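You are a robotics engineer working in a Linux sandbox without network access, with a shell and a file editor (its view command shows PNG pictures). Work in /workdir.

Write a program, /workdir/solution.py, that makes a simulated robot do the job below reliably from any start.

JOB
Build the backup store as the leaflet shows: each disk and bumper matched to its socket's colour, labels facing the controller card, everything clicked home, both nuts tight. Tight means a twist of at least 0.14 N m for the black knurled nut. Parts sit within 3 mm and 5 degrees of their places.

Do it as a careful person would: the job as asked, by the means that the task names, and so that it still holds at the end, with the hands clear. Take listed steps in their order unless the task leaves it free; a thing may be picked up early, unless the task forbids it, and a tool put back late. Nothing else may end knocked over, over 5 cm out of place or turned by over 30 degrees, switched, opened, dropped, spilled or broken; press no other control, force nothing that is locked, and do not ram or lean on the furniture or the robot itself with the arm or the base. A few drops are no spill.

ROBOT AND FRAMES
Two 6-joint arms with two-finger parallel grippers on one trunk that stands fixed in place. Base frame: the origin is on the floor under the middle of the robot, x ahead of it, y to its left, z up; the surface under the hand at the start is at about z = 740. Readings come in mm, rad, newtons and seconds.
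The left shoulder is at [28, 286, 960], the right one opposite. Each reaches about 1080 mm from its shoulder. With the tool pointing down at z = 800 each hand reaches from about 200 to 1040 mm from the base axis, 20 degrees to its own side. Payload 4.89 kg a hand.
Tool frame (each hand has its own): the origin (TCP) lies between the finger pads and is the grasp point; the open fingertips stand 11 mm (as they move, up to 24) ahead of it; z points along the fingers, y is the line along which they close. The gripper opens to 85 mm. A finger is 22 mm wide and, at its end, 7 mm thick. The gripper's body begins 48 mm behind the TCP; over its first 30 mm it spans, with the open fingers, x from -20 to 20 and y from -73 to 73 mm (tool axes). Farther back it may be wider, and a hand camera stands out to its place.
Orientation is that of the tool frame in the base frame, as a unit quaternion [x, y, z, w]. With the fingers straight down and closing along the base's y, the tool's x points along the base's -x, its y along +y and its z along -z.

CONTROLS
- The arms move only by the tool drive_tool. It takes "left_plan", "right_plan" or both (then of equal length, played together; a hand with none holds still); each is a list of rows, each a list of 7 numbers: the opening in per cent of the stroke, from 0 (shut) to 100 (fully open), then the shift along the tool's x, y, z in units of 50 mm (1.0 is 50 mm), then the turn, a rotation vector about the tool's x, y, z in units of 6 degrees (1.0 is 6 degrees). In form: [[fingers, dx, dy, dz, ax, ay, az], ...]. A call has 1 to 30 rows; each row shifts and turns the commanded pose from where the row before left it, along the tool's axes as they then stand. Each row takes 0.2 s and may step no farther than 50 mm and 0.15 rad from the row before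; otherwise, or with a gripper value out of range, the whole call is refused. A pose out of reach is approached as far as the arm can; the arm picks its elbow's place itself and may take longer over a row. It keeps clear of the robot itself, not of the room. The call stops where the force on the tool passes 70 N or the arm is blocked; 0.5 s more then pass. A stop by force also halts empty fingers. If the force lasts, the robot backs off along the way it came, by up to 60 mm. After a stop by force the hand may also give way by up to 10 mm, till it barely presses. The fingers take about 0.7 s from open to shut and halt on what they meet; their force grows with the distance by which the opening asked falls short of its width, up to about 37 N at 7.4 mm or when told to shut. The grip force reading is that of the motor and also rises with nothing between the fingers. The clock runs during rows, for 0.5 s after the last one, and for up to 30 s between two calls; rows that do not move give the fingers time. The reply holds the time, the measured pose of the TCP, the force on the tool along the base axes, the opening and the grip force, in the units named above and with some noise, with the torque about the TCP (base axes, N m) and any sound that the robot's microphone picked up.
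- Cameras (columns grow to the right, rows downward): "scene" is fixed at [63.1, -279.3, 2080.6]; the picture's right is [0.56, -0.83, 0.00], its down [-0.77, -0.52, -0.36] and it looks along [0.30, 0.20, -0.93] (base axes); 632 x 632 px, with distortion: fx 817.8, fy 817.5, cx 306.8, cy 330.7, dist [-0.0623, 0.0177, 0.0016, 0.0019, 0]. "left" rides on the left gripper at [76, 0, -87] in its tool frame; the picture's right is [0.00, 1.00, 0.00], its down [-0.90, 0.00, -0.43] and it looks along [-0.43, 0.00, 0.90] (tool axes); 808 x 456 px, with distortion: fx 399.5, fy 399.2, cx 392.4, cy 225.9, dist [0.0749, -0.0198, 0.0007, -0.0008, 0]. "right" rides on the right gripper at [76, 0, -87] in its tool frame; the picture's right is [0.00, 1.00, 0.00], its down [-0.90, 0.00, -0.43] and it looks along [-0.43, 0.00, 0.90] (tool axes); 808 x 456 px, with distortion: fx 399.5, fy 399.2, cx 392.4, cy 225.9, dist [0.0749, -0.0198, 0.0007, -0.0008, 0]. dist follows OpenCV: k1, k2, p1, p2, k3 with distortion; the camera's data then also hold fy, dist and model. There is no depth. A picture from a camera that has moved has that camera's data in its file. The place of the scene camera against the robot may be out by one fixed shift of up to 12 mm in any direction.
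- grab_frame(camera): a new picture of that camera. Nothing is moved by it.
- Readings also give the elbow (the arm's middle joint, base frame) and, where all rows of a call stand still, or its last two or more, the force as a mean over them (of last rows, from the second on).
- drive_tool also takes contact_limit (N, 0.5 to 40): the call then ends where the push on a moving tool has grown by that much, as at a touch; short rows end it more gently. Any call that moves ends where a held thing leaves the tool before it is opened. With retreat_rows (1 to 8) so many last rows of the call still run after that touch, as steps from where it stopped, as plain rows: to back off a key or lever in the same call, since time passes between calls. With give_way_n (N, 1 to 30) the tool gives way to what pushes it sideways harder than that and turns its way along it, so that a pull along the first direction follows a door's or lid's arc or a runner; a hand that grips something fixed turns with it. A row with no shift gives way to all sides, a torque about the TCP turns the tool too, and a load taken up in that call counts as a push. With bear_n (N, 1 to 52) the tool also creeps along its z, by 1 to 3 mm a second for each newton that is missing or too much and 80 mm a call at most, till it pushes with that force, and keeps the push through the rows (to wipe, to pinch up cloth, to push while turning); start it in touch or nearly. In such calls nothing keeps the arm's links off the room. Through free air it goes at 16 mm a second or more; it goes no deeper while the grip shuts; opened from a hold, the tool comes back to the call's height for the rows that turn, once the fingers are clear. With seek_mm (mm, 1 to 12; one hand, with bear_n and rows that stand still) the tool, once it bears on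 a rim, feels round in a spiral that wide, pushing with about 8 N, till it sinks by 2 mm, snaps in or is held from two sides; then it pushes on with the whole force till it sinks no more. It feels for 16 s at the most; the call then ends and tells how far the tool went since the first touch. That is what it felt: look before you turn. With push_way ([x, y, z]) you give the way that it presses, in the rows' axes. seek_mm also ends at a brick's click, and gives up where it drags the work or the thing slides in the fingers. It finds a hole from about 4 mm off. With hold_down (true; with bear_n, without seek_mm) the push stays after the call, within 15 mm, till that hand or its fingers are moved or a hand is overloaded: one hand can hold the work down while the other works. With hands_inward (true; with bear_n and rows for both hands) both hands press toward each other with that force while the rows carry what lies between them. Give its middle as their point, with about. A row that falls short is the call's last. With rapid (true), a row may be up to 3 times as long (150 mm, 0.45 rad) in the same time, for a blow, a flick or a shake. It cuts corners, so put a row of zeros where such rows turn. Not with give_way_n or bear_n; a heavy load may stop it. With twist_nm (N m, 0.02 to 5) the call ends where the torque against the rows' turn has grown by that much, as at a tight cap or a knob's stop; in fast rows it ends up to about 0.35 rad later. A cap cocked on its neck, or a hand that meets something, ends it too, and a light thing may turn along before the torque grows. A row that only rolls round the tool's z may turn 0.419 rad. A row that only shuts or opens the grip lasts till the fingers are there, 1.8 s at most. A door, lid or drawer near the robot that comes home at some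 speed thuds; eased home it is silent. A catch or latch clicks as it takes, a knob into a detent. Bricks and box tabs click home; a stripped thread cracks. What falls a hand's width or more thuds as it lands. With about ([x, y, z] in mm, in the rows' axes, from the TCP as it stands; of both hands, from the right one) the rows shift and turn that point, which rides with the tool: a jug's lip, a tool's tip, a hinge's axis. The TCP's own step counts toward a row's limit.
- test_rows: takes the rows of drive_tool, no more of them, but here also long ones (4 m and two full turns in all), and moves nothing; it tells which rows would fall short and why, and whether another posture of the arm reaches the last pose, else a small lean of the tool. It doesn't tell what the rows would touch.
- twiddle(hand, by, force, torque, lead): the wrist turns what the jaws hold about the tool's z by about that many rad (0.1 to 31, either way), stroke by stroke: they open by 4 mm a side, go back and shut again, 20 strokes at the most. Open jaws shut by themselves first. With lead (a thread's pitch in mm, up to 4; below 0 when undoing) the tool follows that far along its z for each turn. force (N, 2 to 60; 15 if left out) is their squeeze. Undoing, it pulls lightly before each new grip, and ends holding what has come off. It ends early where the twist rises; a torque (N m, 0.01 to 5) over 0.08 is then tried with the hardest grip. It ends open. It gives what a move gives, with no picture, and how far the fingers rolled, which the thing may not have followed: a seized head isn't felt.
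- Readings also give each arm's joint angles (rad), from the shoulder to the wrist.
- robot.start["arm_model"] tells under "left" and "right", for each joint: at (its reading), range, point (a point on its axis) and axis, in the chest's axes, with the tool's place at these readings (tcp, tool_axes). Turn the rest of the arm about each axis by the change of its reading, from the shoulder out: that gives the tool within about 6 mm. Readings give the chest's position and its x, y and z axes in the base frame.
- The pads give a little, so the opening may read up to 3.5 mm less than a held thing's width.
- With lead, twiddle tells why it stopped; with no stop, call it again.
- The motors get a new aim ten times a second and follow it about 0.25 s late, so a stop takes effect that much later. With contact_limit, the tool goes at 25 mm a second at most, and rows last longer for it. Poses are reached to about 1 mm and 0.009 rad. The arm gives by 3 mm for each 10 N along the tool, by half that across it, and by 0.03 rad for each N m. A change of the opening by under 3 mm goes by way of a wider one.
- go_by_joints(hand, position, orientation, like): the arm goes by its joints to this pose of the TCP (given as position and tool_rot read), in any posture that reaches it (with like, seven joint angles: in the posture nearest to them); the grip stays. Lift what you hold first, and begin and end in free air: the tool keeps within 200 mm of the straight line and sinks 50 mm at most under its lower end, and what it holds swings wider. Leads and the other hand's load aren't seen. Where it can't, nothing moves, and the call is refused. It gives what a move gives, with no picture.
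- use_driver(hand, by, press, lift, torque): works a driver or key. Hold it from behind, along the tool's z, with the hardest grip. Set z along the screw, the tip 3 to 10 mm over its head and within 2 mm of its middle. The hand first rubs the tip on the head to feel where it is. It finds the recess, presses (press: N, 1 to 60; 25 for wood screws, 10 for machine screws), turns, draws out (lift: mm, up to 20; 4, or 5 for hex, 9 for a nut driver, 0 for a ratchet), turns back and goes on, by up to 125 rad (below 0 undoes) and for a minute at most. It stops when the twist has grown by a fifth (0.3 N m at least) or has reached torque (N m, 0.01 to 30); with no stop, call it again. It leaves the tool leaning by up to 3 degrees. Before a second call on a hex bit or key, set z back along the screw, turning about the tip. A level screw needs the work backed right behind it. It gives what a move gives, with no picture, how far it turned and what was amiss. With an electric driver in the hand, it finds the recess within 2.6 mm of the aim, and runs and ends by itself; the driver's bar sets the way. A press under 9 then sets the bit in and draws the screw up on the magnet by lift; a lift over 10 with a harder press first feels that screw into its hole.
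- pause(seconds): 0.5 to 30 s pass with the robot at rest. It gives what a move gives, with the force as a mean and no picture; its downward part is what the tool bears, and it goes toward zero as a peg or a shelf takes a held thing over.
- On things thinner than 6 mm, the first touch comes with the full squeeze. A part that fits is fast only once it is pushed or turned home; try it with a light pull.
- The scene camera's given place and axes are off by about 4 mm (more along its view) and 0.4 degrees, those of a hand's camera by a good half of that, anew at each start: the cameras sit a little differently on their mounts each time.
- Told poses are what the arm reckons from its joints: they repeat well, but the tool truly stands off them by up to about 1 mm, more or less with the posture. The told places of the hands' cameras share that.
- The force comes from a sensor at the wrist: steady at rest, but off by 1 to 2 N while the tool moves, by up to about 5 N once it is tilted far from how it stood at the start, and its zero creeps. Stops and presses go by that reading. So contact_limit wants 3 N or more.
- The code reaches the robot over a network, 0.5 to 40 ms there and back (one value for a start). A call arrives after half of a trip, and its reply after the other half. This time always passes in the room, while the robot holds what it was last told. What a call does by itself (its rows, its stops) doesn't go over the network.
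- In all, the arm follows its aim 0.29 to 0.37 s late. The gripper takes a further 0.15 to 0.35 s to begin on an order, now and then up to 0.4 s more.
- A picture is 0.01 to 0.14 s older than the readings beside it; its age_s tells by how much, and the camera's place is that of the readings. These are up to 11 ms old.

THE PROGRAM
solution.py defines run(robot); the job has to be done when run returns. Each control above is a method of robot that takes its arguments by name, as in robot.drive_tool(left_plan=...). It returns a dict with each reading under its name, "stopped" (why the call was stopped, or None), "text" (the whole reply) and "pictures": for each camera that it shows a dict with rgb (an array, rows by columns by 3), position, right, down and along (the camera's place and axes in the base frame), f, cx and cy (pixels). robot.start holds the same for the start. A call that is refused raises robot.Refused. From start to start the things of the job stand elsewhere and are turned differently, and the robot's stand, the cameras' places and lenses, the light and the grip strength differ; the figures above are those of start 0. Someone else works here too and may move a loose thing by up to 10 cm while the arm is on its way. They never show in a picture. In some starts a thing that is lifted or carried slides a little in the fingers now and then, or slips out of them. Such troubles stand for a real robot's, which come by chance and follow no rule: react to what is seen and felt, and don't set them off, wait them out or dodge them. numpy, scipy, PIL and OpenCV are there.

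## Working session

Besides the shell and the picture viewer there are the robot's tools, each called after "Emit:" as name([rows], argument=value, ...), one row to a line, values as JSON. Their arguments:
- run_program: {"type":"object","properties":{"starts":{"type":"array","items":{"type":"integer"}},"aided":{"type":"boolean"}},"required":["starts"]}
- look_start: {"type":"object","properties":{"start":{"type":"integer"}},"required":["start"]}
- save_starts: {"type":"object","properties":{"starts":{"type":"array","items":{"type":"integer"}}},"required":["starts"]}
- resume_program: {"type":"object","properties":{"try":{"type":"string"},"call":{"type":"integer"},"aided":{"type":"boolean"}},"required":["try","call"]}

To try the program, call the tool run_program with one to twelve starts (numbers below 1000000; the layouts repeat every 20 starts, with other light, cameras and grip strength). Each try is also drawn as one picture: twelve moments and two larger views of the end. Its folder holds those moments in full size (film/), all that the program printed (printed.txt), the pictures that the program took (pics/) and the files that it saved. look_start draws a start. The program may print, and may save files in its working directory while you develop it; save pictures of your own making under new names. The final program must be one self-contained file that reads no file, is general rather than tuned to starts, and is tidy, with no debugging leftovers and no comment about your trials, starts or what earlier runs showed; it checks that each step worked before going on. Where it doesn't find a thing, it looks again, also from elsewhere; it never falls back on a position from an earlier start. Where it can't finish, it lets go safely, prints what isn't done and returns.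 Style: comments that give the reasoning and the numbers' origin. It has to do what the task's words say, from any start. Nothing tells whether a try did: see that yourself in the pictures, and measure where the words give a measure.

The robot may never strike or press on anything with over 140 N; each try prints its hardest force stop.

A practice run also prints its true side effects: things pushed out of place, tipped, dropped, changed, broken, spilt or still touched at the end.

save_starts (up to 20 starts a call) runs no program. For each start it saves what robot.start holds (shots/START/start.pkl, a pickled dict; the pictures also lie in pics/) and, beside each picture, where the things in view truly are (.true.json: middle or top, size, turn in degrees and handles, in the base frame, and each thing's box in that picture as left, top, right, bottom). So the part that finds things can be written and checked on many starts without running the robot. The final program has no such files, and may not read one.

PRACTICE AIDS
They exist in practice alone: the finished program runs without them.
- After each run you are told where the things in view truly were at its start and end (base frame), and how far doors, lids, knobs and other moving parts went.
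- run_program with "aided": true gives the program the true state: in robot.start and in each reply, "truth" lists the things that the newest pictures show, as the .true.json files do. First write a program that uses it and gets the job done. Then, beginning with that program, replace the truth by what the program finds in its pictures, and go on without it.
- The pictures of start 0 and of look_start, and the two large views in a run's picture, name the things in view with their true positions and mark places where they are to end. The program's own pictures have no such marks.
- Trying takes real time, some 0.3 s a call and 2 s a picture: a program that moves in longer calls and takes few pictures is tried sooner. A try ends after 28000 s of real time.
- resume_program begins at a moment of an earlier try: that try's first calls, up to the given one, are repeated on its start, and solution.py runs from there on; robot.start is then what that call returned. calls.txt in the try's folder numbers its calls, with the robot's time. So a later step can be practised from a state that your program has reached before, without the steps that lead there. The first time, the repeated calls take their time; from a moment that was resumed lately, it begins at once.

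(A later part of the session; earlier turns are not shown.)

```bash
cd /workdir; cat src/f_hand.py src/g_holds.py
```

```text
# ------------------------------------------------------------------ the arms

STROKE = 85.                                    # mm between the pads at 100 per cent
DOWN = pose(turn=(0, 180, 0))                   # fingers down, closing along y, the camera toward the robot
MOUNT = pose((76, 0, -87), (0, -25.5, 0)) @ spin(90)        # the camera in the tool's frame, as drawn
ROW_MM, ROW_DEG = 45., 8.                       # a row may step 50 mm and 0.15 rad
WRIST_LIMIT = 168.                              # the last joint turns 175 degrees either way


class Trouble(Exception):
    """A step did not work; the text says how."""


def heading(tool):
    """The tool's turn about the vertical, 0 with the camera toward the robot."""
    return np.degrees(np.arctan2(-tool[0, 1], tool[1, 1]))


def lean_of(tool):
    return 180. - tilt_of(tool)


class Hand:
    """One arm: its latest readings, its moves and its camera."""

    def __init__(self, robot, name):
        self.robot, self.name = robot, name
        self.side = 1 if name == 'left' else -1
        self.shoulder = np.r_[robot.start['arm_model'][name]['point'][0][:2], robot.start['chest position'][2]]
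        self.mount = MOUNT
        self.aim = STROKE
        self.clicked = False
        self.note(robot.start)
        self.goal = self.tool.copy()

    def note(self, reply):
        self.stopped = reply['stopped'] or ''
        self.tool = np.eye(4)
        self.tool[:3, :3] = Rotation.from_quat(reply[self.name + '_tool_rot']).as_matrix()
        self.tool[:3, 3] = reply[self.name + '_position']
        self.force = np.array(reply.get(self.name + '_mean force', reply[self.name + '_force']), float)
        self.opening = reply[self.name + '_grip_width']
        self.clicked = 'snap' in reply['text'] or self.clicked and 'heard: pop' not in reply['text']

    def call(self, control, **arguments):
        try:
            reply = getattr(self.robot, control)(**arguments)
        except self.robot.Refused as refusal:
            self.goal = self.tool.copy()
            raise Trouble('the robot refused: %s' % refusal) from None
        self.note(reply)
        return reply

    @property
    def position(self):
        return self.tool[:3, 3].copy()

    def pan(self, tool):
        """The shoulder's angle for a pose, or for many: the arm's plane passes 134 mm beside the wrist (arm_model)."""
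        x, y, _ = np.moveaxis(tool[..., :3, 3] - 242. * tool[..., :3, 2] - self.shoulder, -1, 0)
        return np.degrees(np.arctan2(-self.side * y, x) - np.arcsin(np.minimum(1., 134. / np.hypot(x, y))))

    def joints(self, tool):
        """Where the three wrist joints lie for this pose, from the tool inward (lengths from arm_model)."""
        pan = np.radians(self.pan(tool))
        outward = np.stack([np.sin(pan), self.side * np.cos(pan), 0 * pan], -1)
        last = tool[..., :3, 3] - 242. * tool[..., :3, 2]
        middle = last + 100. * self.side * unit(np.cross(outward, tool[..., :3, 2]))
        return np.array([last, middle, middle + 127. * outward])

    def slack(self, tool):
        """The reach to spare (mm): upper arm and forearm make 813."""
        return 813. - norm(self.joints(tool)[2] - self.shoulder)

    def wrist(self, tool):
        """The last joint's angle for this pose."""
        last, middle, _ = self.joints(tool)
        x, y = (np.sum((middle - last) * tool[..., :3, k], -1) for k in (0, 1))
        return self.side * np.degrees(np.arctan2(y, x))

    def between(self, start, end, shares):
        """The poses at these shares of the straight way from start to end, turning the way the wrist allows."""
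        yaws = [self.side * (self.wrist(T) - self.pan(T)) for T in (start, end)]
        leans = [spin(-yaw) @ T for yaw, T in zip(yaws, (start, end))]
        lean = turn_of(inv(leans[0]) @ leans[1])
        poses = [spin(yaws[0] + s * (yaws[1] - yaws[0])) @ leans[0] @ pose(turn=s * lean) for s in shares]
        for T, s in zip(poses, shares):
            T[:3, 3] = start[:3, 3] + s * (end[:3, 3] - start[:3, 3])
        return poses

    def path(self, start, end, speed):
        """Poses from start to end, a row apart, easing in and out."""
        turn = 100 * norm(turn_of(inv(start) @ self.between(start, end, [.01])[0]))
        steps = np.ones(max(int(np.ceil(max(norm(end[:3, 3] - start[:3, 3]) / speed, turn / ROW_DEG))), 1))
        if len(steps) > 1:
            steps = np.r_[.5, steps[1:], .5]
        return self.between(start, end, np.cumsum(steps) / steps.sum())

    def drive(self, poses, **options):
        """Run through these poses, a row each. False if the robot stopped short.

        Rows count from the commanded pose, kept here as goal: the measured one strays from it by the joints' play."""
        for k in range(0, len(poses), 30):
            rows, start = [], self.goal
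            for T in poses[k:k + 30]:
                step, self.goal = inv(self.goal) @ T, T
                rows.append([float(v) for v in (100 * self.aim / STROKE, *step[:3, 3] / 50, *turn_of(step) / 6)])
            self.call('drive_tool', **{self.name + '_plan': rows}, **options)
            if 'as far along as the tool got' in self.stopped:
                way = unit(self.goal[:3, 3] - start[:3, 3])
                self.goal = shift(*(way * (way @ (self.position - self.goal[:3, 3])))) @ self.goal
            elif self.stopped:
                self.goal = self.tool.copy()
            if self.stopped:
                return False
        return True

    def move(self, *targets, speed=ROW_MM, rest=1, **options):
        """Go straight from target to target; still rows let the lagging arm round no corner and come to rest."""
        poses = [self.goal]
        for T in targets:
            poses += self.path(poses[-1], T, speed) + [T] * rest
        return self.drive(poses[1:], **options)

    def go(self, *targets, **options):
        """A move through free air, repeated from the measured pose if the hand ends farther off than its play."""
        for _ in range(3):
            if not self.move(*targets, **options):
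                return False
            error = inv(self.goal) @ self.tool
            if norm(error[:3, 3]) < 1.6 and norm(turn_of(error)) < .7:
                break
            self.goal, targets = self.tool.copy(), targets[-1:]
        return True

    def settle(self, target, **options):
        """Bring the measured pose, not just the commanded one, to a target close by."""
        for _ in range(3):
            error = inv(target) @ self.tool
            if norm(error[:3, 3]) < .3 and norm(turn_of(error)) < .25:
                break
            if not self.move(target @ inv(self.tool) @ self.goal, **options):
                return False
        return True

    def grip(self, opening):
        self.aim = float(np.clip(opening, 0, STROKE))
        self.drive([self.goal])

    def twiddle(self, lead, **options):
        """Screw what is held on or off till the robot stops by itself, 13 turns at the most. Returns the turns made."""
        rolled = 0.
        for _ in range(5):
            reply = self.call('twiddle', hand=self.name, by=31 * float(np.sign(lead)), lead=lead, **options)
            rolled += sum(map(float, re.findall(r'fingers rolled: -?([\d.]+)', reply['text'])))
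            self.goal, self.aim = self.tool.copy(), self.opening
            if self.stopped:
                break
        return rolled / (2 * np.pi)

    def look(self):
        view = View(self.robot.grab_frame(camera=self.name)['pictures'][self.name], self.name, None, self.opening)
        # The camera's axes are told to more digits than the tool's; its place is taken from the tool's.
        self.tool[:3, :3] = view.told[:3, :3] @ MOUNT[:3, :3].T
        view.tool = self.tool.copy()
        view.camera = view.tool @ self.mount
        return view

    def viewpoint(self, target, distance, yaw=0., lean=25.5):
        """A viewpoint within reach: where need be, the hand stays nearer its shoulder."""
        tool = viewpoint(target, distance, yaw, lean)
        while self.slack(tool) < 12:
            tool = shift(*unit(self.shoulder[:2] - tool[:2, 3]) * 10) @ tool
        return tool


def viewpoint(target, distance, yaw=0., lean=25.5):
    """The tool's pose that has the camera this far from the target, its axis leaning this much from the vertical."""
    tool = spin(yaw) @ pose(turn=(0, 25.5 - lean, 0)) @ DOWN
    camera = tool @ MOUNT
    return shift(*(np.asarray(target, float) - distance * camera[:3, 2] - camera[:3, 3])) @ tool


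# ------------------------------------------------------------------ holds

def surface(boxes, spacing):
    """Points on the faces of boxes (x0, x1, y0, y1, z0, z1)."""
    points = []
    for box in np.reshape(boxes, (-1, 3, 2)):
        grid = np.array(list(itertools.product(*[np.linspace(a, b, int(np.ceil(abs(b - a) / spacing)) + 1)
                                                 for a, b in box])))
        points.append(grid[np.isclose(grid[:, :, None], box).any((1, 2))])
    return np.concatenate(points)


@functools.cache
def gripper_points(width, opening):
    """Points on the room that the gripper takes between these two openings, in the tool's frame.

    All but the pads is drawn 3 mm larger than it is, and the pads end 1.5 mm short of what they hold."""
    inner, outer, tip = width / 2 + 1.5, opening / 2, fingertip(width)
    wide = max(outer + 33, 64)
    link = [(x, outer + 35 + s * max(35 - outer, -2), tip - 48 - 47 * s) for x in (-14, 0, 14) for s in np.arange(0, 1, .15)]
    side = np.r_[surface([-11, 11, inner, outer + 7, tip - 34, tip], 5.5),
                 surface([-11, 11, outer + 7, outer + 16, tip - 34, fingertip(opening) - 10], 7),
                 surface([-22, 22, inner, outer + 30, -45, tip - 34], 8), link]
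    behind = np.r_[surface([-23, 23, -wide, wide, -78, -45], 9), surface([-42, 42, -45, 45, -170, -78], 15),
                   surface([55, 100, -28, 28, -115, -70], 12)]          # the body, the wrist and the camera
    return np.r_[side, side * [1, -1, 1], behind]


def gap_to(bodies, points, enough=15.):
    """The least distance from points to bodies, as far as it is under enough."""
    least = enough
    for shape, T in bodies:
        own = apply(inv(T), points)
        own = own[np.all((own > shape.bounds[0] - enough) & (own < shape.bounds[1] + enough), 1)]
        if len(own):
            least = min(least, shape.distance(own).min())
    return least


def clearance(points, bodies, enough=15.):
    """The same, with the bench."""
    return min(gap_to(bodies, points, enough), points[:, 2].min() - BENCH_Z)


@dataclasses.dataclass(eq=False)
class Hold:
    """A way to hold a part: the tool's pose in the part's frame and the width held.

    pinch is the middle of what the pads cover, in the tool's frame; cost tells how poor a hold it is."""
    tool: np.ndarray
    width: float
    pinch: np.ndarray
    cost: float

    def opening(self, margin):
        return min(self.width + 2 * margin, STROKE)

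    def resembles(self, other):
        return np.abs(np.sum(self.tool[:3, 1:3] * other.tool[:3, 1:3], 0)).min() > .95

    def points(self, margin):
        return gripper_points(self.width, self.opening(margin))


def tip_places(box, axis, axes, face):
    """Where the fingertips may end, as (x, z) along the tool's axes, on a face given by points in those axes."""
    near, far = face[:, 2].min(), face[:, 2].max()
    places = [(face[face[:, 2] <= near + depth, 0].mean(), near + depth) for depth in (28, 22, 17, 14, 11.5, 9, 6, 4)
              if near + depth < far + 11]
    # On a part that lies flat a slanting finger has only its lower corner to use, which must stay off the bench.
    for floor, along in itertools.permutations({0, 1, 2} - {axis}):
        down, onward = axes[floor, 2], axes[along, 2]
        if np.ptp(box[floor]) < 16 and .3 < abs(down) < .95:
            for distance in (5, 11, np.ptp(box[along]) / 2):
                corner = box.mean(1)
                corner[floor] += np.sign(down) * (np.ptp(box[floor]) / 2 - 1.5)
                corner[along] += np.sign(onward) * (distance - np.ptp(box[along]) / 2)
                x, _, z = corner @ axes
                places.append((x - 11 * np.sign(down * axes[floor, 0]), z))
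    return places


def holds_along(axis, box, cost):
    """Holds on a box that close along one axis, from all round and at several depths."""
    closing, first, width = np.eye(3)[axis], np.eye(3)[1 if axis == 2 else 2], np.ptp(box[axis])
    points = np.array(list(itertools.product(*[[box[k].mean()] if k == axis else np.linspace(*box[k], 40)
                                               for k in range(3)])))
    narrow, long = np.sort(np.delete(np.ptp(box, axis=1), axis))
    holds = []
    for angle, sign in itertools.product(range(0, 360, 15), (1, -1)):
        along = -pose(turn=angle * closing)[:3, :3] @ first
        axes = np.array([np.cross(sign * closing, along), sign * closing, along]).T
        face = points @ axes
        for x, z in tip_places(box, axis, axes, face):
            covered = face[(np.abs(face[:, 0] - x) <= 11) & (face[:, 2] <= z) & (face[:, 2] > z - 34)]
            if len(covered):
                tcp, tool = np.array([x, face[0, 1], z - fingertip(width)]), np.eye(4)
                tool[:3, :3], tool[:3, 3] = axes, axes @ tcp
                # The longer the stretch that the pads cover, the farther the part may slide before it is lost;
                # the farther they are from the line of the push, the sooner it swings.
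                stretch = len(covered) / len(face) * narrow * long / min(narrow, 22)
                lever = norm((axes @ covered.mean(0) - box.mean(1))[:2])
                holds.append(Hold(tool, width, covered.mean(0) - tcp, cost + np.log(28 / stretch) + lever / 15))
    return holds


def holds_across(box, **costs):
    """Holds on a box (x0, x1, y0, y1, z0, z1) of a part, closing along each axis that is given a cost."""
    return [hold for axis, cost in costs.items()
            for hold in holds_along('xyz'.index(axis), np.reshape(box, (3, 2)).astype(float), cost)]


@dataclasses.dataclass(eq=False)
class Part:
    """A piece of the store: how it looks, how it may be held, where it belongs and where it is."""
    name: str
    shape: Shape
    foot: tuple                 # the place of its foot on the base
    rim: float                  # its guides begin this far above that
    holds: list
    stand: float = 0.           # the height at which it waits at first
    waiting: Shape = None       # how it looks there, if much of it is hidden
    turns: tuple = (0, 180)     # the turns about its z that leave it the same
    clicks: bool = True
    thread: float = 0.          # this last stretch of its way is not pushed but screwed
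    stances: tuple = ((0, 0, 0), (0, 90, 0), (0, -90, 0))       # how it may be put down for a new hold, best first
    pose: np.ndarray = None     # None while it is not known, and in the hand
    last: np.ndarray = None     # where it was last known to be
    slot: np.ndarray = None     # its pose in the rack, if it came from one
    blocked: tuple = ()         # the holds that the fingers could not get to where it lies now
    seated: bool = False

    @property
    def seat(self):
        return shift(*self.foot)

    @property
    def middle(self):
        return apply(self.pose, self.shape.middle)

    def lose(self):
        self.pose, self.last = None, self.pose


def parts_in_order():
    """The parts in the order of the leaflet's steps. Holds after the first are for a part that has fallen."""
    colours = ('yellow', 'blue', 'green', 'red')
    # The backplane is held by its two middle sockets: beside the board there is no room between the guides.
    backplane = holds_across((-18.5, 18.5, -21, 21, 1.6, 8.5), x=0) + holds_across((-46, 46, -21.9, 21.9, 0, 8.5), y=2, z=3)
    wall = holds_across((-9, 9, -5.9, 5.9, 8.5, 62), y=0) + holds_across((-58, 58, -5.9, 5.9, 0, 62), y=2, z=1)
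    fan = holds_across((-7.6, 7.6, -34.8, 34.8, 0, 69.6), x=2, y=0, z=1)
    mesh = holds_across((-1.8, 1.8, -12, 12, 69, 88), y=0) + holds_across((-3, 3, -35.15, 35.15, 0, 69), x=2, y=1)
    # A card on its back is taken by its two white connectors; on its face it rests on them, clear of the bench.
    card = (holds_across((-.8, .8, -28.2, 28.2, 6, 80), y=0) + holds_across((.8, 6.9, -21.15, 21.15, 63, 80), y=1)
            + [hold for hold in holds_across((-.8, 6.9, -28.2, 28.2, 6, 80), y=1.5) if hold.tool[0, 2] > .3]
            + holds_across((-.8, 6.9, -21.15, 21.15, 63, 80), x=2))
    disk = holds_across((-4.8, 4.8, -35.15, 35.15, 0, 99.5), x=1, y=0)
    bumper = holds_across((-7.6, 7.6, -37.9, 37.9, 0, 13.7), x=2, y=0, z=2.5)
    bar = holds_across((-30, 30, -6, 6, 18, 25.2), y=0) + holds_across((-30, 30, -22, 22, 0, 4.2), y=1, z=2)
    nut = holds_across((-3, 3, -10.8, 10.8, 5.3, 17), y=0) + holds_across((-6, 6, -6, 6, 0, 17), z=1.5)
    # The backplane and the bar stand on no edge; from the slanting stances they tip over to lie upright.
    return [
        Part('backplane', BACKPLANE, (0, 0, 14), 3, backplane, stand=10, turns=(0,),
             stances=((0, 0, 0), (0, 70, 0), (0, -70, 0))),
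        *[Part('wall', WALL, (0, y, PLATE), 5.3, wall) for y in (WALL_Y, -WALL_Y)],
        Part('fan', FAN, (FAN_X, 0, PLATE), 12.6, fan, RACK_FLOOR, turns=(0,), clicks=False),
        Part('filter', FILTER, (FILTER_X, 0, PLATE), 12.6, mesh, RACK_FLOOR, clicks=False),
        Part('card', CARD, (CARD_X, 0, 10.8), 10, card, RACK_FLOOR, turns=(0,),
             stances=((0, -90, 0), (0, 90, 0))),
        *[Part(colour + ' disk', disk_shape(colour), (SOCKET_X[colour], 0, 23), 51, disk, RACK_FLOOR,
               racked_disk_shape(colour), turns=(0,)) for colour in colours],
        *[Part(colour + ' bumper', bumper_shape(colour), (SOCKET_X[colour], 0, 117), 6, bumper) for colour in colours],
        Part('bar', BAR, (0, 0, 131.5), POST_TOP - 131.5, bar, clicks=False,
             stances=((0, 0, 0), (30, 0, 0), (-30, 0, 0))),
        *[Part('nut', NUT, (x, 0, 135.5), POST_TOP - 135.5, nut, turns=tuple(range(0, 360, 45)), clicks=False,
               thread=4.5, stances=((0, 0, 0), (0, 90, 0))) for x in (-POST_X, POST_X)]]
```

```bash
cd /workdir; cat src/h_scene.py
```

```text
# ------------------------------------------------------------------ what is where

UPRIGHT, TUMBLED = (2.5, 2.5, 0, 0, 0, 4), (4, 4, 4, 9, 9, 9)       # how far the tries of a search lie apart
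# Marks for how well a part shows, as judged tells it.
SHOWS = .95                 # found: look-alikes stay under this
DOUBTFUL = .7               # enough where it is expected, or when nothing shows better
ABSENT = .35                # what bare bench or an empty seat stay under
CELL, CORNER, CELLS = 2., np.array([0., -1100.]), (750, 1100)       # the grid of the maps of the bench
STANCES = [pose(turn=turn) for turn in ((0, 0, 0), (0, 90, 0), (0, -90, 0), (90, 0, 0), (-90, 0, 0), (180, 0, 0))]


def grid_around(centre, radius, step):
    places = np.stack(np.meshgrid(*[np.arange(-radius, radius + 1, step)] * 2), -1).reshape(-1, 2)
    return places[norm(places) <= radius] + centre[:2]


def at_height(places, z):
    return np.c_[places, np.full(len(places), z)]


def cell_of(places):
    """The number of the map's cell that each place (x, y) lies in."""
    x, y = (np.clip((places[..., k] - CORNER[k]) / CELL, 0, CELLS[k] - 1).astype(np.int32) for k in (0, 1))
    return x * CELLS[1] + y


def widened(values, by):
    """A map with each cell raised to the highest value within this many mm."""
    return cv2.dilate(values, cv2.getStructuringElement(cv2.MORPH_ELLIPSE, (2 * int(by / CELL) + 1,) * 2))


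def room_in(area):
    """A map of how far each cell lies inside an area."""
    return CELL * cv2.distanceTransform(np.uint8(area), cv2.DIST_L2, 5)


def height_map(bodies):
    """The bodies' heights over the bench; their skins leave holes, which widening fills."""
    points = np.concatenate([apply(T, shape.skin[0]) for shape, T in bodies])
    heights = np.zeros(CELLS, np.float32)
    np.maximum.at(heights.ravel(), cell_of(points), np.float32(points[:, 2] - BENCH_Z))
    return heights


def standing(shape, stance):
    """The pose in which a shape, turned so, rests at z = 0 with the middle of its hull over the origin."""
    return shift(*-apply(stance, shape.hull.mean(0))[:2], -apply(stance, shape.corners)[:, 2].min()) @ stance


def settled(shape, T, floor=BENCH_Z):
    """T set level if it is nearly so, and on the floor if it is nearly there: that is truer than any picture.

    The shape's middle, which is the best measured, stays put."""
    if not len(shape.boxes) and 20 < tilt_of(T) < 160:
        T = T @ spin(np.degrees(np.arctan2(T[2, 1], T[2, 0])))          # a round thing is given a level y
    up = max((T[:3, :3] @ stance[2, :3] for stance in STANCES), key=lambda axis: axis[2])
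    if up[2] < np.cos(np.radians(4 if shape.length > 50 else 10)):
        return T
    T = nudged(T, np.r_[0, 0, 0, np.degrees(np.cross(up, (0, 0, 1)))], apply(T, shape.middle))
    gap = apply(T, shape.corners)[:, 2].min() - floor
    return shift(z=-gap) @ T if abs(gap) < 3 else T


def lying_tries(views, shape, stance, floors):
    """What search has to try for a shape that rests in this way on one of these points."""
    middles = floors + apply(standing(shape, stance), shape.hull.mean(0))
    vote = votes(views, shape, middles)
    likeliest = np.argsort(-vote)[:15000]
    return (np.array([(spin(yaw) @ stance)[:3, :3] for yaw in range(0, 360, 15 if shape.length < 90 else 10)]),
            middles[likeliest[vote[likeliest] > 0]])


def tumbled_tries(views, shape, centre, radius):
    """What search has to try for a shape that leans on things: all turns, near the hearts of the clouds of its paints."""
    step = 6. if radius < 300 else 9.
    span = np.arange(-radius, radius, step)
    cells = np.stack(np.meshgrid(centre[0] + span, centre[1] + span, BENCH_Z + np.arange(3, 170, step)), -1)
    vote = np.reshape([votes(views, shape, row.reshape(-1, 3)) for row in cells], cells.shape[:3])
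    cloud = ndimage.gaussian_filter(np.maximum(vote, 0) ** 2, shape.length / 7 / step, mode='constant')
    peak = (cloud == ndimage.maximum_filter(cloud, 5)) & (cloud > .25 * cloud.max())
    around = np.array(list(itertools.product(range(-2, 3), range(-2, 3), range(-3, 4)))) * min(shape.length / 12, 7)
    turns = Rotation.random(1500, 0).as_matrix()                        # some 12 degrees from any turn
    return [(turns, heart + around) for heart in cells[peak][np.argsort(-cloud[peak])[:4]]]


def twins(shape):
    """The turns about its middle after which a shape fills about the same box."""
    size, turns = np.ptp(shape.bounds, axis=0), Rotation.create_group('O')
    return [nudged(np.eye(4), np.r_[0, 0, 0, turn.as_rotvec(degrees=True)], shape.middle) for turn in turns
            if np.abs(np.abs(turn.apply(size)) - size).max() < 5]


def judged(views, shape, T, sigma, others, frame=np.eye(4)):
    """A pose refined on the edges, and before it how well the shape shows there.

    That is the agreement of the colours plus the share of the edges found: over 1.2 for a part in plain sight."""
    fit = Fit(views, shape, T, sigma, others, (4, 2, 1.5), frame)
    return agreement(views, shape, fit.pose[None], 1000, others)[0] + fit.share, fit.pose


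def best(candidates):
    return max(candidates, key=lambda candidate: candidate[0], default=(-1., None))


class Scene:
    """What is known of the bench: where it is bare, its outline, the leaflet, the base, the stands and the parts."""

    def __init__(self):
        self.parts = parts_in_order()
        self.bare = self.outline = self.base = self.ground = None
        self.stands, self.leaflet, self.backdrop = [], [], []

    def place(self, part):
        return self.base @ part.seat if part.seated else part.pose

    def bodies(self, without=None):
        return [(BASE, self.base)] + self.stands + [(part.shape, self.place(part)) for part in self.parts
                                                    if part is not without and self.place(part) is not None]

    def obstacles(self, without=None):
        return self.bodies(without) + self.leaflet

    def explain(self, views, part, shadowed=False):
        """Set aside in these views all that known things other than the part account for."""
        for view in views:
            view.evidence = Evidence(view, self.obstacles(part), shadowed)
        return views

    def in_seat(self, part, T):
        """Whether a part at the pose T stands in its guides, the right way round."""
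        off = inv(self.base @ part.seat) @ T
        turned = 0 if part.thread else min(abs(wrap(yaw_of(off) - turn)) for turn in part.turns)
        return norm(off[:2, 3]) < 3 and -3 < off[2, 3] < part.rim - 2 and max(tilt_of(off), turned) < 7

    def find_base(self, views):
        """Search the views for the base, less what the seated parts cover of it. True if found."""
        covered = [('unknown', *apply(part.seat, part.shape.bounds).T.ravel() + (-4, 4, -4, 4, 0, 0))
                   for part in self.parts if part.seated]
        shape, floors = far_base_shape(covered), at_height(grid_around(np.array([600., 0.]), 450, 8.), BENCH_Z)
        score, T = best(search(views, shape, [lying_tries(views, shape, STANCES[0], floors)], UPRIGHT, 4))
        if score > (.2 if covered else .5):
            self.base = T
        return self.base is T

    def follow_base(self, views, load=(), loose=1):
        """Refit the base with what is seated on it: it lies loose and creeps. False if it is not about where it was.

        The walls only hide things here: their dark ribs give poor edges."""
        riders = [part for part in self.parts if part.seated and part.shape is not WALL]
        others = [(part.shape, self.place(part)) for part in self.parts
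                  if part not in riders and self.place(part) is not None]
        fit = Fit(views, BASE, settled(BASE, self.base), (1.2 * loose, 1.2 * loose, .4, .03, .03, .4 * loose),
                  others + list(load), (12, 6, 3, 1.5)[loose == 1:], riders=[(part.shape, part.seat) for part in riders])
        if fit.share > .35:
            self.base = fit.pose
        return fit.share > .35

    def map_bench(self, views):
        """The bench's outline, and the room that the leaflet takes: it hides the bench from some 200 mm behind the base."""
        self.bare = bare_bench(views)
        self.outline = cv2.convexHull(self.bare.astype(np.float32))[:, 0]
        x, y = (self.bare - self.base[:2, 3]).T
        rows = np.unique(y[np.abs(y) < 120])
        ends = np.array([x[(y == row) & (x < 350)].max(initial=0) for row in rows])
        slope = np.median([(b - a) / (q - p) for (p, a), (q, b) in itertools.combinations(zip(rows, ends), 2)])
        far = np.median(ends - slope * rows)
        foot = shift(*self.base[:2, 3] + (far, 0), BENCH_Z) @ spin(-np.degrees(np.arctan(slope)))
        x, y, _ = apply(inv(foot), at_height(self.bare, 0)).T
        beside = np.r_[y[(x > 25) & (x < 60) & (np.abs(y) > 60)], -400, 400]
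        slab = Shape(blunt=[('unknown', 0, 200, beside[beside < 0].max(), beside[beside > 0].min(), -100, 320)])
        self.leaflet = [(slab, foot @ pose(turn=(0, 25, 0)))]               # it leans back by some 30 degrees

    def map_ground(self):
        """The heights of what is not part of the job, once the parts are known.

        Where no bare bench shows, something some 60 mm high may lie. Whatever ends the bench at the back may be
        another board like the leaflet, so that is taken to be, strip by strip: the backdrop."""
        x, y = self.bare.T
        slab, T = self.leaflet[0]
        right, left = apply(T, [(0, side, 0) for side in slab.bounds[:, 1]])[:, 1]
        strips = np.r_[np.arange(right - 50, -1100, -50), np.arange(left, 1100, 50)]
        feet = [max(x[(y >= strip) & (y < strip + 50)].max(initial=0), T[0, 3] - 40) for strip in strips]
        sine, cosine = np.sin(np.radians(25)), np.cos(np.radians(25))
        boards = [('unknown', foot * cosine, foot * cosine + 200, strip, strip + 50, foot * sine - 100, foot * sine + 320)
                  for foot, strip in zip(feet, strips)]
        self.backdrop = [(Shape(blunt=boards), pose((0, 0, BENCH_Z), (0, 25, 0)))]
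        places = np.stack(np.meshgrid(*[np.arange(2, count, 5) for count in CELLS], indexing='ij'), -1) * CELL + CORNER
        sky = np.array([700., 0., 1e6])
        rays = unit(at_height(places.reshape(-1, 2), BENCH_Z) - sky)
        tall = sky[2] + cast(self.leaflet + self.backdrop, sky, rays)[0] * rays[:, 2] - BENCH_Z
        bare = np.zeros(CELLS, np.float32)
        bare.ravel()[cell_of(self.bare)] = 1
        unknown = (widened(bare, 12) == 0) & (widened(height_map(self.bodies()), 30) == 0)     # things cast shadows
        self.ground = np.maximum(cv2.resize(np.float32(tall).reshape(places.shape[:2]), CELLS[::-1]), 60 * unknown,
                                 dtype=np.float32)

    def relief(self, without=None):
        """The map of all heights over the bench, and one of how badly a part would land there (0: on open bench).

        Among tall things it may wedge (1); near the bench's edge it may topple over it and be lost (4)."""
        heights = np.maximum(self.ground, height_map(self.bodies(without)))
        crowded = cv2.blur(np.minimum(widened(heights, 6) / 60, 1), (int(120 / CELL),) * 2)
        on_bench = cv2.fillConvexPoly(np.zeros(CELLS, np.uint8), np.int32((self.outline - CORNER) / CELL)[:, ::-1], 1)
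        return heights, crowded + 4 * np.maximum(1 - room_in(on_bench) / 150, 0) ** 2

    def open_spots(self, part, shoulders):
        """Places where a part can be put down, one well within reach of each shoulder: near the base, and in the open."""
        heights, risk = self.relief(part)
        places = self.bare[self.bare[:, 0] > 330]
        room = room_in(widened(heights, 4) < 3).take(cell_of(places))
        merit, spots = np.minimum(room, 100) - 40 * risk.take(cell_of(places)) - norm(places - self.base[:2, 3]) / 12, []
        for shoulder in shoulders:
            spots.append(places[np.argmax(merit - np.maximum(norm(places - shoulder[:2]) - 720, 0) / 3)])
            merit[norm(places - spots[-1]) < 100] = -np.inf
        return np.array(spots)

    def either_way(self, views, part, T, lead=0.):
        """T, or T turned end for end if the views favour that by more than lead."""
        turned = len(part.turns) == 1 and right_end(views, part.shape, T, self.bodies(part)) < -lead
        return T @ spin(180 * turned)

    def right_way(self, views, part, T):
        """Of T and its twins, the one that the views favour. Edges count by number: a plain side explains less."""
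        shape, others = part.shape, self.bodies(part)
        fits = [Fit(views, shape, T @ twin, (1.5, 1.5, 1.5, 2, 2, 2), others, (4, 2, 1.5)) for twin in twins(shape)]
        most = max(fit.expected for fit in fits) + 10
        return best([(agreement(views, shape, fit.pose[None], 2000, others)[0] + (fit.found - fit.expected / 2) / most,
                      fit.pose) for fit in fits])[1]

    def measure(self, views, part, T, sigma, shape=None):
        """Refine a part's pose by its colours, then by its edges. Returns how well it shows and the pose."""
        others, shape = self.bodies(part), shape or part.shape
        return judged(views, shape, climb(views, shape, T, sigma, others=others)[1], np.maximum(sigma, .3), others)

    def on_bench(self, centre, radius, step):
        places = grid_around(centre, radius, step)
        return places[inside_by(self.outline, places) > -25]        # the bench has a rim of another colour

    def find(self, part, views):
        """Search the views for a part that stands as at the start, under no other known thing. True if found."""
        shape, floor = part.waiting or part.shape, BENCH_Z + part.stand
        places = self.on_bench(self.base[:3, 3], 620, 8. if shape is BAR else 4.)
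        for other, T in self.obstacles(part):
            if other not in dict(self.stands) or not part.stand:
                own = apply(inv(T), at_height(places, BENCH_Z + 8))
                places = places[~np.all((own > other.bounds[0] - 3) & (own < other.bounds[1] + 3), 1)]
        found = search(views, shape, [lying_tries(views, shape, STANCES[0], at_height(places, floor))], UPRIGHT, 8,
                       self.bodies(part))
        shows, T = best([self.measure(views, part, T, (1, 1, .3, 1, 1, 1), shape)
                         for score, T in found[:5] if score > found[0][0] - .25])
        if shows > SHOWS:
            part.pose = settled(shape, T, floor)
        return shows > SHOWS

    def find_all(self, views):
        """Search for every part; the plainest first, which rule out places for the rest."""
        for kind in ('backplane', 'disk', 'filter', 'fan', 'bar', 'bumper', 'wall', 'card', 'nut'):
            some = [part for part in self.parts if part.name.endswith(kind)]
            found = [part.pose for part in some if self.find(part, views)]
            stand = dict(disk=DISK_RACK, filter=FAN_RACK, backplane=BLOCK).get(kind)
            if stand and len(found) == len(some):
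                self.stands.append((stand, shift(*np.mean(found, 0)[:2, 3], BENCH_Z) @ spin(yaw_of(found[0]))))
        for part in self.parts:
            if part.pose is not None:
                part.pose = self.either_way(views, part, part.pose)

    def sightings(self, part, views, centre, radius):
        """Poses in which the views may show a part that has been moved or has fallen, the likeliest first."""
        shape, others = part.shape, self.obstacles(part)
        self.explain(views, part)
        sky = np.r_[centre[:2], 1e5]
        rays = unit(at_height(self.on_bench(centre, radius, 8. if shape is BAR else 4.), BENCH_Z) - sky)
        floors = sky + rays * cast(others, sky, rays)[0][:, None]
        tries = [lying_tries(views, shape, stance, floors) for stance in STANCES]
        found = search(views, shape, tries + tumbled_tries(views, shape, centre, radius), TUMBLED, 12, others)
        # A part that slips over its slot or its seat mostly drops into it.
        guesses = [T for _, T in found[:6]] + [T for T in (part.slot, self.base @ part.seat) if T is not None]
        seen = sorted((self.measure(views, part, T, (1, 1, 1, 2, 2, 2)) for T in guesses), key=lambda s: -s[0])
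        poses = []
        for shows, T in seen:
            if shows > .5 and all(norm(apply(T, shape.middle) - apply(S, shape.middle)) > 10 for S in poses):
                poses.append(T)
        return poses
```

```bash
cd /workdir; cat src/i_arms.py
```

```text
# ------------------------------------------------------------------ moving among the things

LEAN_LIMIT = 62.            # two such leans turn a part by over a right angle, and the wrist stays off its singular pose
HOUSING = 65.               # each of the wrist's joints fits in a ball of this radius
STEP = 3.                   # what each new hold costs: as much as a lean of 60 degrees
APPROACH = 40.              # the open hand comes and goes this far along its fingers: more than the deepest hold


@dataclasses.dataclass
class Plan:
    """How a part gets from pick, its present pose, to put: a pose in the base's frame, in its seat or aside."""
    part: Part
    hand: Hand
    hold: Hold
    pick: np.ndarray
    put: np.ndarray
    seats: bool
    margin: float               # the fingers' room on each side as they come
    gripped: np.ndarray         # the part's pose in the tool's frame, as it was taken or has slid since
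    held: np.ndarray            # that pose as the latest picture refines it
    may_swing: bool             # whether its weight or a push may have turned it between the pads

    @property
    def rim(self):
        return self.part.rim if self.seats else RACK_RIM

    @property
    def holding(self):
        """Whether the fingers stand at the part's width; they may read up to 3.5 mm less."""
        return -3.5 < self.hand.opening - self.hold.width < 2 and self.hand.aim < self.hold.width

    def turn_round(self):
        """The part has proved to be the other way round."""
        self.hold = dataclasses.replace(self.hold, tool=spin(180) @ self.hold.tool)
        self.pick, self.gripped, self.held = (T @ spin(180) for T in (self.pick, self.gripped, self.held))

    def check(self):
        if not self.holding:
            raise Trouble('it slipped out of the fingers')


def detours(T, radii):
    """A pose's place (x, y), then rings of places around it, along and between the tool's axes."""
    angles = np.radians(heading(T) + np.arange(0, 360, 45))
    return T[:2, 3] + np.concatenate([[(0, 0)]] + [radius * np.c_[np.cos(angles), np.sin(angles)] for radius in radii])


def underside(points):
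    """Of the points in each column 5 mm square, the lowest."""
    points = points[np.argsort(points[:, 2])]
    return np.float32(points[np.unique(np.round(points[:, :2] / 5) @ (1, 1000), return_index=True)[1]])


def strain(hand, tool):
    """How poorly a pose, or each of many, suits a hand: inf where it leans too far or is out of reach."""
    lean, wrist = lean_of(tool), np.abs(hand.wrist(tool))
    slack = np.minimum(hand.slack(tool), hand.slack(shift(z=90) @ tool))
    across = np.maximum(0., -hand.side * tool[..., 1, 3])           # how far it works on the other hand's side
    # The wrist's housings and the camera's outer corner must stay over the bench.
    lowest = np.minimum(hand.joints(tool)[..., 2].min(0) - HOUSING, tool[..., 2, :] @ (100, 0, -70, 1))
    return np.where((lean < LEAN_LIMIT) & (slack > 4) & (wrist < WRIST_LIMIT) & (lowest > BENCH_Z),
                    (lean / 35) ** 2 + np.maximum(0., 1 - slack / 70) + .2 * (wrist / WRIST_LIMIT) ** 4 + across / 600,
                    np.inf)


class Arms:
    """Both arms, moved with the scene in mind. One works while the other stands aside."""

    def __init__(self, robot, scene):
        self.scene = scene
        self.hands = [Hand(robot, 'left'), Hand(robot, 'right')]

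    def nearest(self, place):
        return min(self.hands, key=lambda hand: norm(hand.shoulder - place))

    def park(self, hand):
        aside = shift(400, hand.side * 480, 1130) @ DOWN
        if norm(hand.position - aside[:3, 3]) > 20:
            self.travel(hand, aside)

    def use(self, hand):
        self.park(self.hands[hand is self.hands[0]])

    def room(self, hand, tool, points, bodies):
        """The least gap, up to 15 mm, from other things to points that ride with the tool or to the wrist's housings."""
        return min(clearance(apply(tool, points), bodies),
                   clearance(hand.joints(tool), bodies + self.scene.backdrop, HOUSING + 15) - HOUSING)

    def swept(self, hand, tool, plan):
        """Points, from the TCP along the base's axes, that have to stay over the relief: each with room under it."""
        fingers = gripper_points(hand.opening // 1, max(hand.aim, hand.opening) // 1)
        housings = hand.joints(tool)[:, None] + HOUSING * unit(np.array(list(itertools.product((-1, 0, 1), repeat=3))))
        points = np.r_[apply(tool, fingers), housings.reshape(-1, 3)] - (0, 0, 10)
        if plan:                                # a load may slide down in the fingers, by some 12 mm at a time
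            load = np.r_[plan.part.shape.corners, plan.part.shape.skin[0][:1500]]
            points = np.r_[points, apply(tool @ plan.held, load) - (0, 0, 18)]
        return underside(points - tool[:3, 3])

    def route(self, hand, target, plan):
        """The stops on the way to a target: up, straight out, across while turning, straight in, and down.

        The empty hand goes directly. A load is carried as a careful person would: low, round things and not over
        them, and away from the bench's edge, so that it takes no harm should it fall."""
        start = hand.goal
        if self.scene.ground is None:
            return [raised(T, max(T[2, 3], 1100)) for T in (start, target)]            # over the leaflet's top
        heights, risk = self.scene.relief(plan and plan.part)
        # Things may have been moved unseen: a load clears low ones anywhere, the quicker empty hand tall ones too.
        heights = BENCH_Z + (np.maximum(widened(heights, 5), 20) if plan else np.maximum(widened(heights, 12), 100))
        sweeps = [self.swept(hand, T, plan) for T in hand.between(start, target, np.linspace(0, 1, 48))]

        def leg(first, last, sweeps):
            """For legs between places: the least height of the TCP, the length and the mean risk."""
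            places = [np.float32(first + s * (last - first)) for s in np.linspace(0, 1, len(sweeps))]
            needs = [np.max(heights.take(cell_of(at[..., None, :] + points[:, :2])) - points[:, 2], -1)
                     for at, points in zip(places, sweeps)]
            return np.max(needs, 0), norm(last - first), risk.take(cell_of(np.array(places))).mean(0)

        outs, ins = detours(start, (70, 140) if plan else ())[:, None], detours(target, (60, 110, 170) if plan else ())[None]
        legs = leg(start[:2, 3], outs, sweeps[:1] * 24), leg(outs, ins, sweeps), leg(ins, target[:2, 3], sweeps[-1:] * 24)
        (out, out_length, _), (across, _, _), (into, in_length, _) = legs
        # Each stop is as high as both its legs need, and the short legs slope by 45 degrees at most.
        second = np.maximum(np.maximum(out, across), start[2, 3] - out_length)
        third = np.maximum(np.maximum(across, into), target[2, 3] - in_length)
        levels = [start[2, 3], np.maximum(np.maximum(out, start[2, 3]), second - out_length), second, third,
                  np.maximum(np.maximum(into, target[2, 3]), third - in_length), target[2, 3]]
        legs = [(0, 0, risk.take(cell_of(start[:2, 3]))), *legs, (0, 0, risk.take(cell_of(target[:2, 3])))]
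        # Every 40 mm of fall counts as much as the way itself.
        cost = sum(np.hypot(length, b - a) * (2 + ((a + b) / 2 - across.min()) / 40 + 5 * mean_risk)
                   for a, b, (_, length, mean_risk) in zip(levels, levels[1:], legs))

        def stops(number):
            i, j = np.unravel_index(number, cost.shape)
            places = start[:2, 3], outs[i, 0], ins[0, j], target[:2, 3]
            return [shift(*np.r_[place, level[i, j]] - T[:3, 3]) @ T
                    for place, level, T in zip(places, levels[1:], (start, start, target, target))]

        return next((some for some in map(stops, np.argsort(cost, None))
                     if all(hand.slack(T) > 4 and abs(hand.wrist(T)) < WRIST_LIMIT + 3 for T in some[1:3])), stops(0))

    def travel(self, hand, target, plan=None):
        """Go to a target, touching nothing; with a plan, carrying its part."""
        stops = [hand.goal, *self.route(hand, target, plan), target]
        stops = [T for before, T in zip(stops, stops[1:]) if not np.allclose(before, T)] or [target]
        arrived = hand.go(*stops, speed=25. if plan else ROW_MM)
        if plan:
            plan.check()
        if not arrived:
            raise Trouble('the way was cut short: %s' % hand.stopped)

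    def look_at(self, hand, target, distance, yaw=0., lean=25.5):
        """A view of a place from at least this distance, farther where the hand would be in something's way."""
        self.use(hand)
        hand.aim = STROKE
        for distance in np.arange(distance, distance + 200, 20):
            tool = hand.viewpoint(target, distance, yaw, lean)
            if self.scene.ground is None or self.room(hand, tool, gripper_points(0, STROKE), self.scene.obstacles()) > 14:
                break
        self.travel(hand, tool)
        hand.move(hand.goal)                # a picture is older than the pose told with it, so the hand must be still
        return hand.look()

    def fits(self, part, hand, hold, T, margin):
        """Whether the open fingers can come to and leave a part at the pose T, and can lift or lower it."""
        tool, points, bodies = T @ hold.tool, hold.points(margin), self.scene.obstacles(part)
        return (all(self.room(hand, tool @ shift(z=-back), points, bodies + [(part.shape, T)]) > .7
                    for back in np.linspace(0, APPROACH, 4))
                and all(self.room(hand, shift(z=up) @ tool, points, bodies) > .7 for up in (15, 30, 60)))

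    def open_spots(self, part):
        return self.scene.open_spots(part, [hand.shoulder for hand in self.hands * 2])

    def rests(self, part):
        """The poses in which a part can be put down, each with a toll and the number of the rest in which it then lies."""
        places = [(shift(*spot, BENCH_Z) @ spin(yaw), .7 + .1 * k)
                  for k, spot in enumerate(self.open_spots(part)) for yaw in range(0, 360, 30)]
        rests = []
        for number, turn in enumerate(part.stances):
            stance, tips = standing(part.shape, pose(turn=turn)), norm(turn) % 90 > 0
            rests += [(T @ stance, toll + .3 * (number > 0) + 2 * tips, k if tips else len(rests) + k)
                      for k, (T, toll) in enumerate(places)]
        return rests + [(part.slot @ spin(180 * k), 0., len(rests) + k) for k in (0, 1) if part.slot is not None]

    def choose(self, part, favourite=None):
        """The first step of the cheapest way to the seat, which may lead over rests for a new hold. None if none is free.

        Whether the fingers fit at a pose is slow to test, so only the cheapest way is tested, till one is left."""
        picks = [part.pose @ spin(turn) for turn in part.turns if turn < 180]
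        seats = [self.scene.base @ part.seat @ spin(turn) for turn in part.turns]
        puts, tolls, lying = zip(*[(T, 0., 0) for T in seats], *self.rests(part))
        poses, lying = np.array([*puts, *picks]), len(seats) + np.array(lying)
        grips = list(itertools.product(self.hands, part.holds))
        tools = poses[:, None] @ np.array([hold.tool for hold in part.holds])
        costs, wrists = (np.concatenate([measure(hand, tools) for hand in self.hands], 1) for measure in (strain, Hand.wrist))
        tips = np.array([hold.points(4)[:, 2].max() for hold in part.holds])
        sunk = tools[..., 2, 3] + tips * tools[..., 2, 2] - 11 * np.abs(tools[..., 2, 0]) < BENCH_Z
        costs[np.tile(sunk, 2)] = np.inf
        if part.thread:                         # the wrist has to turn about the nut's axis
            costs[:len(seats), [lean_of(hold.tool) > 1 for _, hold in grips]] = np.inf
        puts, picks = np.split(np.arange(len(poses)), [len(puts)])
        own = np.array([hold.cost + STEP for _, hold in grips])
        first = np.array([3 * (favourite not in (None, hand)) + 1.5 * sum(map(hold.resembles, part.blocked))
                          for hand, hold in grips]) + np.abs(wrists[picks, None] - wrists[puts]) / 500

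        @functools.cache
        def fits(number, grip, margin):
            return self.fits(part, *grips[grip], poses[number], margin)

        while True:
            ahead = np.where(puts < len(seats), 0., np.inf)         # what is left to pay once it is put there
            for _ in range(3):
                onward = costs[puts] + (tolls + ahead)[:, None]
                leaving = costs[lying] + own + onward.min(0)
                ahead[len(seats):] = leaving.min(1)[len(seats):]
            total = costs[picks, None] + own + first + onward
            if total.min() == np.inf:
                return None
            pick, put, grip = np.unravel_index(total.argmin(), total.shape)
            way = [(picks[pick], grip, 4), (put, grip, 3.5)]
            while way[-1][0] >= len(seats) and len(way) < 8:
                next_grip = leaving[way[-1][0]].argmin()
                way += [(lying[way[-1][0]], next_grip, 4), (onward[:, next_grip].argmin(), next_grip, 3.5)]
            misfits = [step for step in way if not fits(*step)]
            for number, misfit, _ in misfits:
                costs[number, misfit] = np.inf
            if not misfits:
                hand, hold = grips[grip]
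                return Plan(part, hand, hold, poses[picks[pick]], inv(self.scene.base) @ poses[put], put < len(seats),
                            7 if fits(picks[pick], grip, 7) else 4, inv(hold.tool), inv(hold.tool), tilt_of(part.pose) > 10)

    def aside(self, plan):
        """Change a plan so that its part, held as it is, is put down."""
        part, hand, hold = plan.part, plan.hand, dataclasses.replace(plan.hold, tool=inv(plan.held))
        rests = sorted(((toll + strain(hand, T @ hold.tool), T) for T, toll, _ in self.rests(part)), key=lambda r: r[0])
        place = next((T for cost, T in rests if cost < np.inf and self.fits(part, hand, hold, T, 3.5)), plan.pick)
        plan.put, plan.seats = inv(self.scene.base) @ place, False

    def way_out(self, part):
        """For a part that gives no hold: a hand, its pose with the shut fingertips on the part, and a shift to more room."""
        others, risk = self.scene.obstacles(part), self.scene.relief(part)[1]
        spots = self.open_spots(part)
        points = apply(part.pose, part.shape.skin[0][:500])
        tops = points[(part.shape.skin[1][:500] @ part.pose[2, :3] > .5) | (points[:, 2] > points[:, 2].max() - 3)]

        def merit(way):
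            """Room at the end and headway toward an open spot count for it; rubbing along things counts against it."""
            rub = np.mean([gap_to(others, points + share * way, 0) for share in np.arange(.05, 1, .1)])
            end = part.middle + way
            return gap_to(others, points + way, 40) + 40 * rub - 25 * risk.take(cell_of(end)) - norm(spots - end[:2]).min() / 3

        ways = [apply(spin(angle), (length, 0, 0)) for angle in range(0, 360, 15) for length in (45, 90, 140)]
        for way in sorted(ways, key=merit, reverse=True)[:12]:
            # Drawn from a little ahead of its middle, a thing follows without turning.
            nearest = tops[np.argsort(norm((tops - part.middle - unit(way) * part.shape.length / 10)[:, :2]))]
            hands = sorted(self.hands, key=lambda hand: norm(hand.shoulder - part.middle))
            for top, lean, hand, yaw in itertools.product(nearest[:120:10], (0, -20, -35), hands, (0, 45, -45, 90, -90, 135, -135)):
                tool = pose(top, (0, lean, 0)) @ spin(yaw) @ DOWN @ shift(z=-fingertip(0))
                if all(strain(hand, T) < 2.2 and self.room(hand, T, gripper_points(0, 0), others) > .7
                       for T in (shift(*share * way + (0, 0, 4 - lean / 5)) @ tool for share in np.linspace(0, 1, 8))):
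                    return hand, tool, way
        raise Trouble('there is no way to get at it')
```

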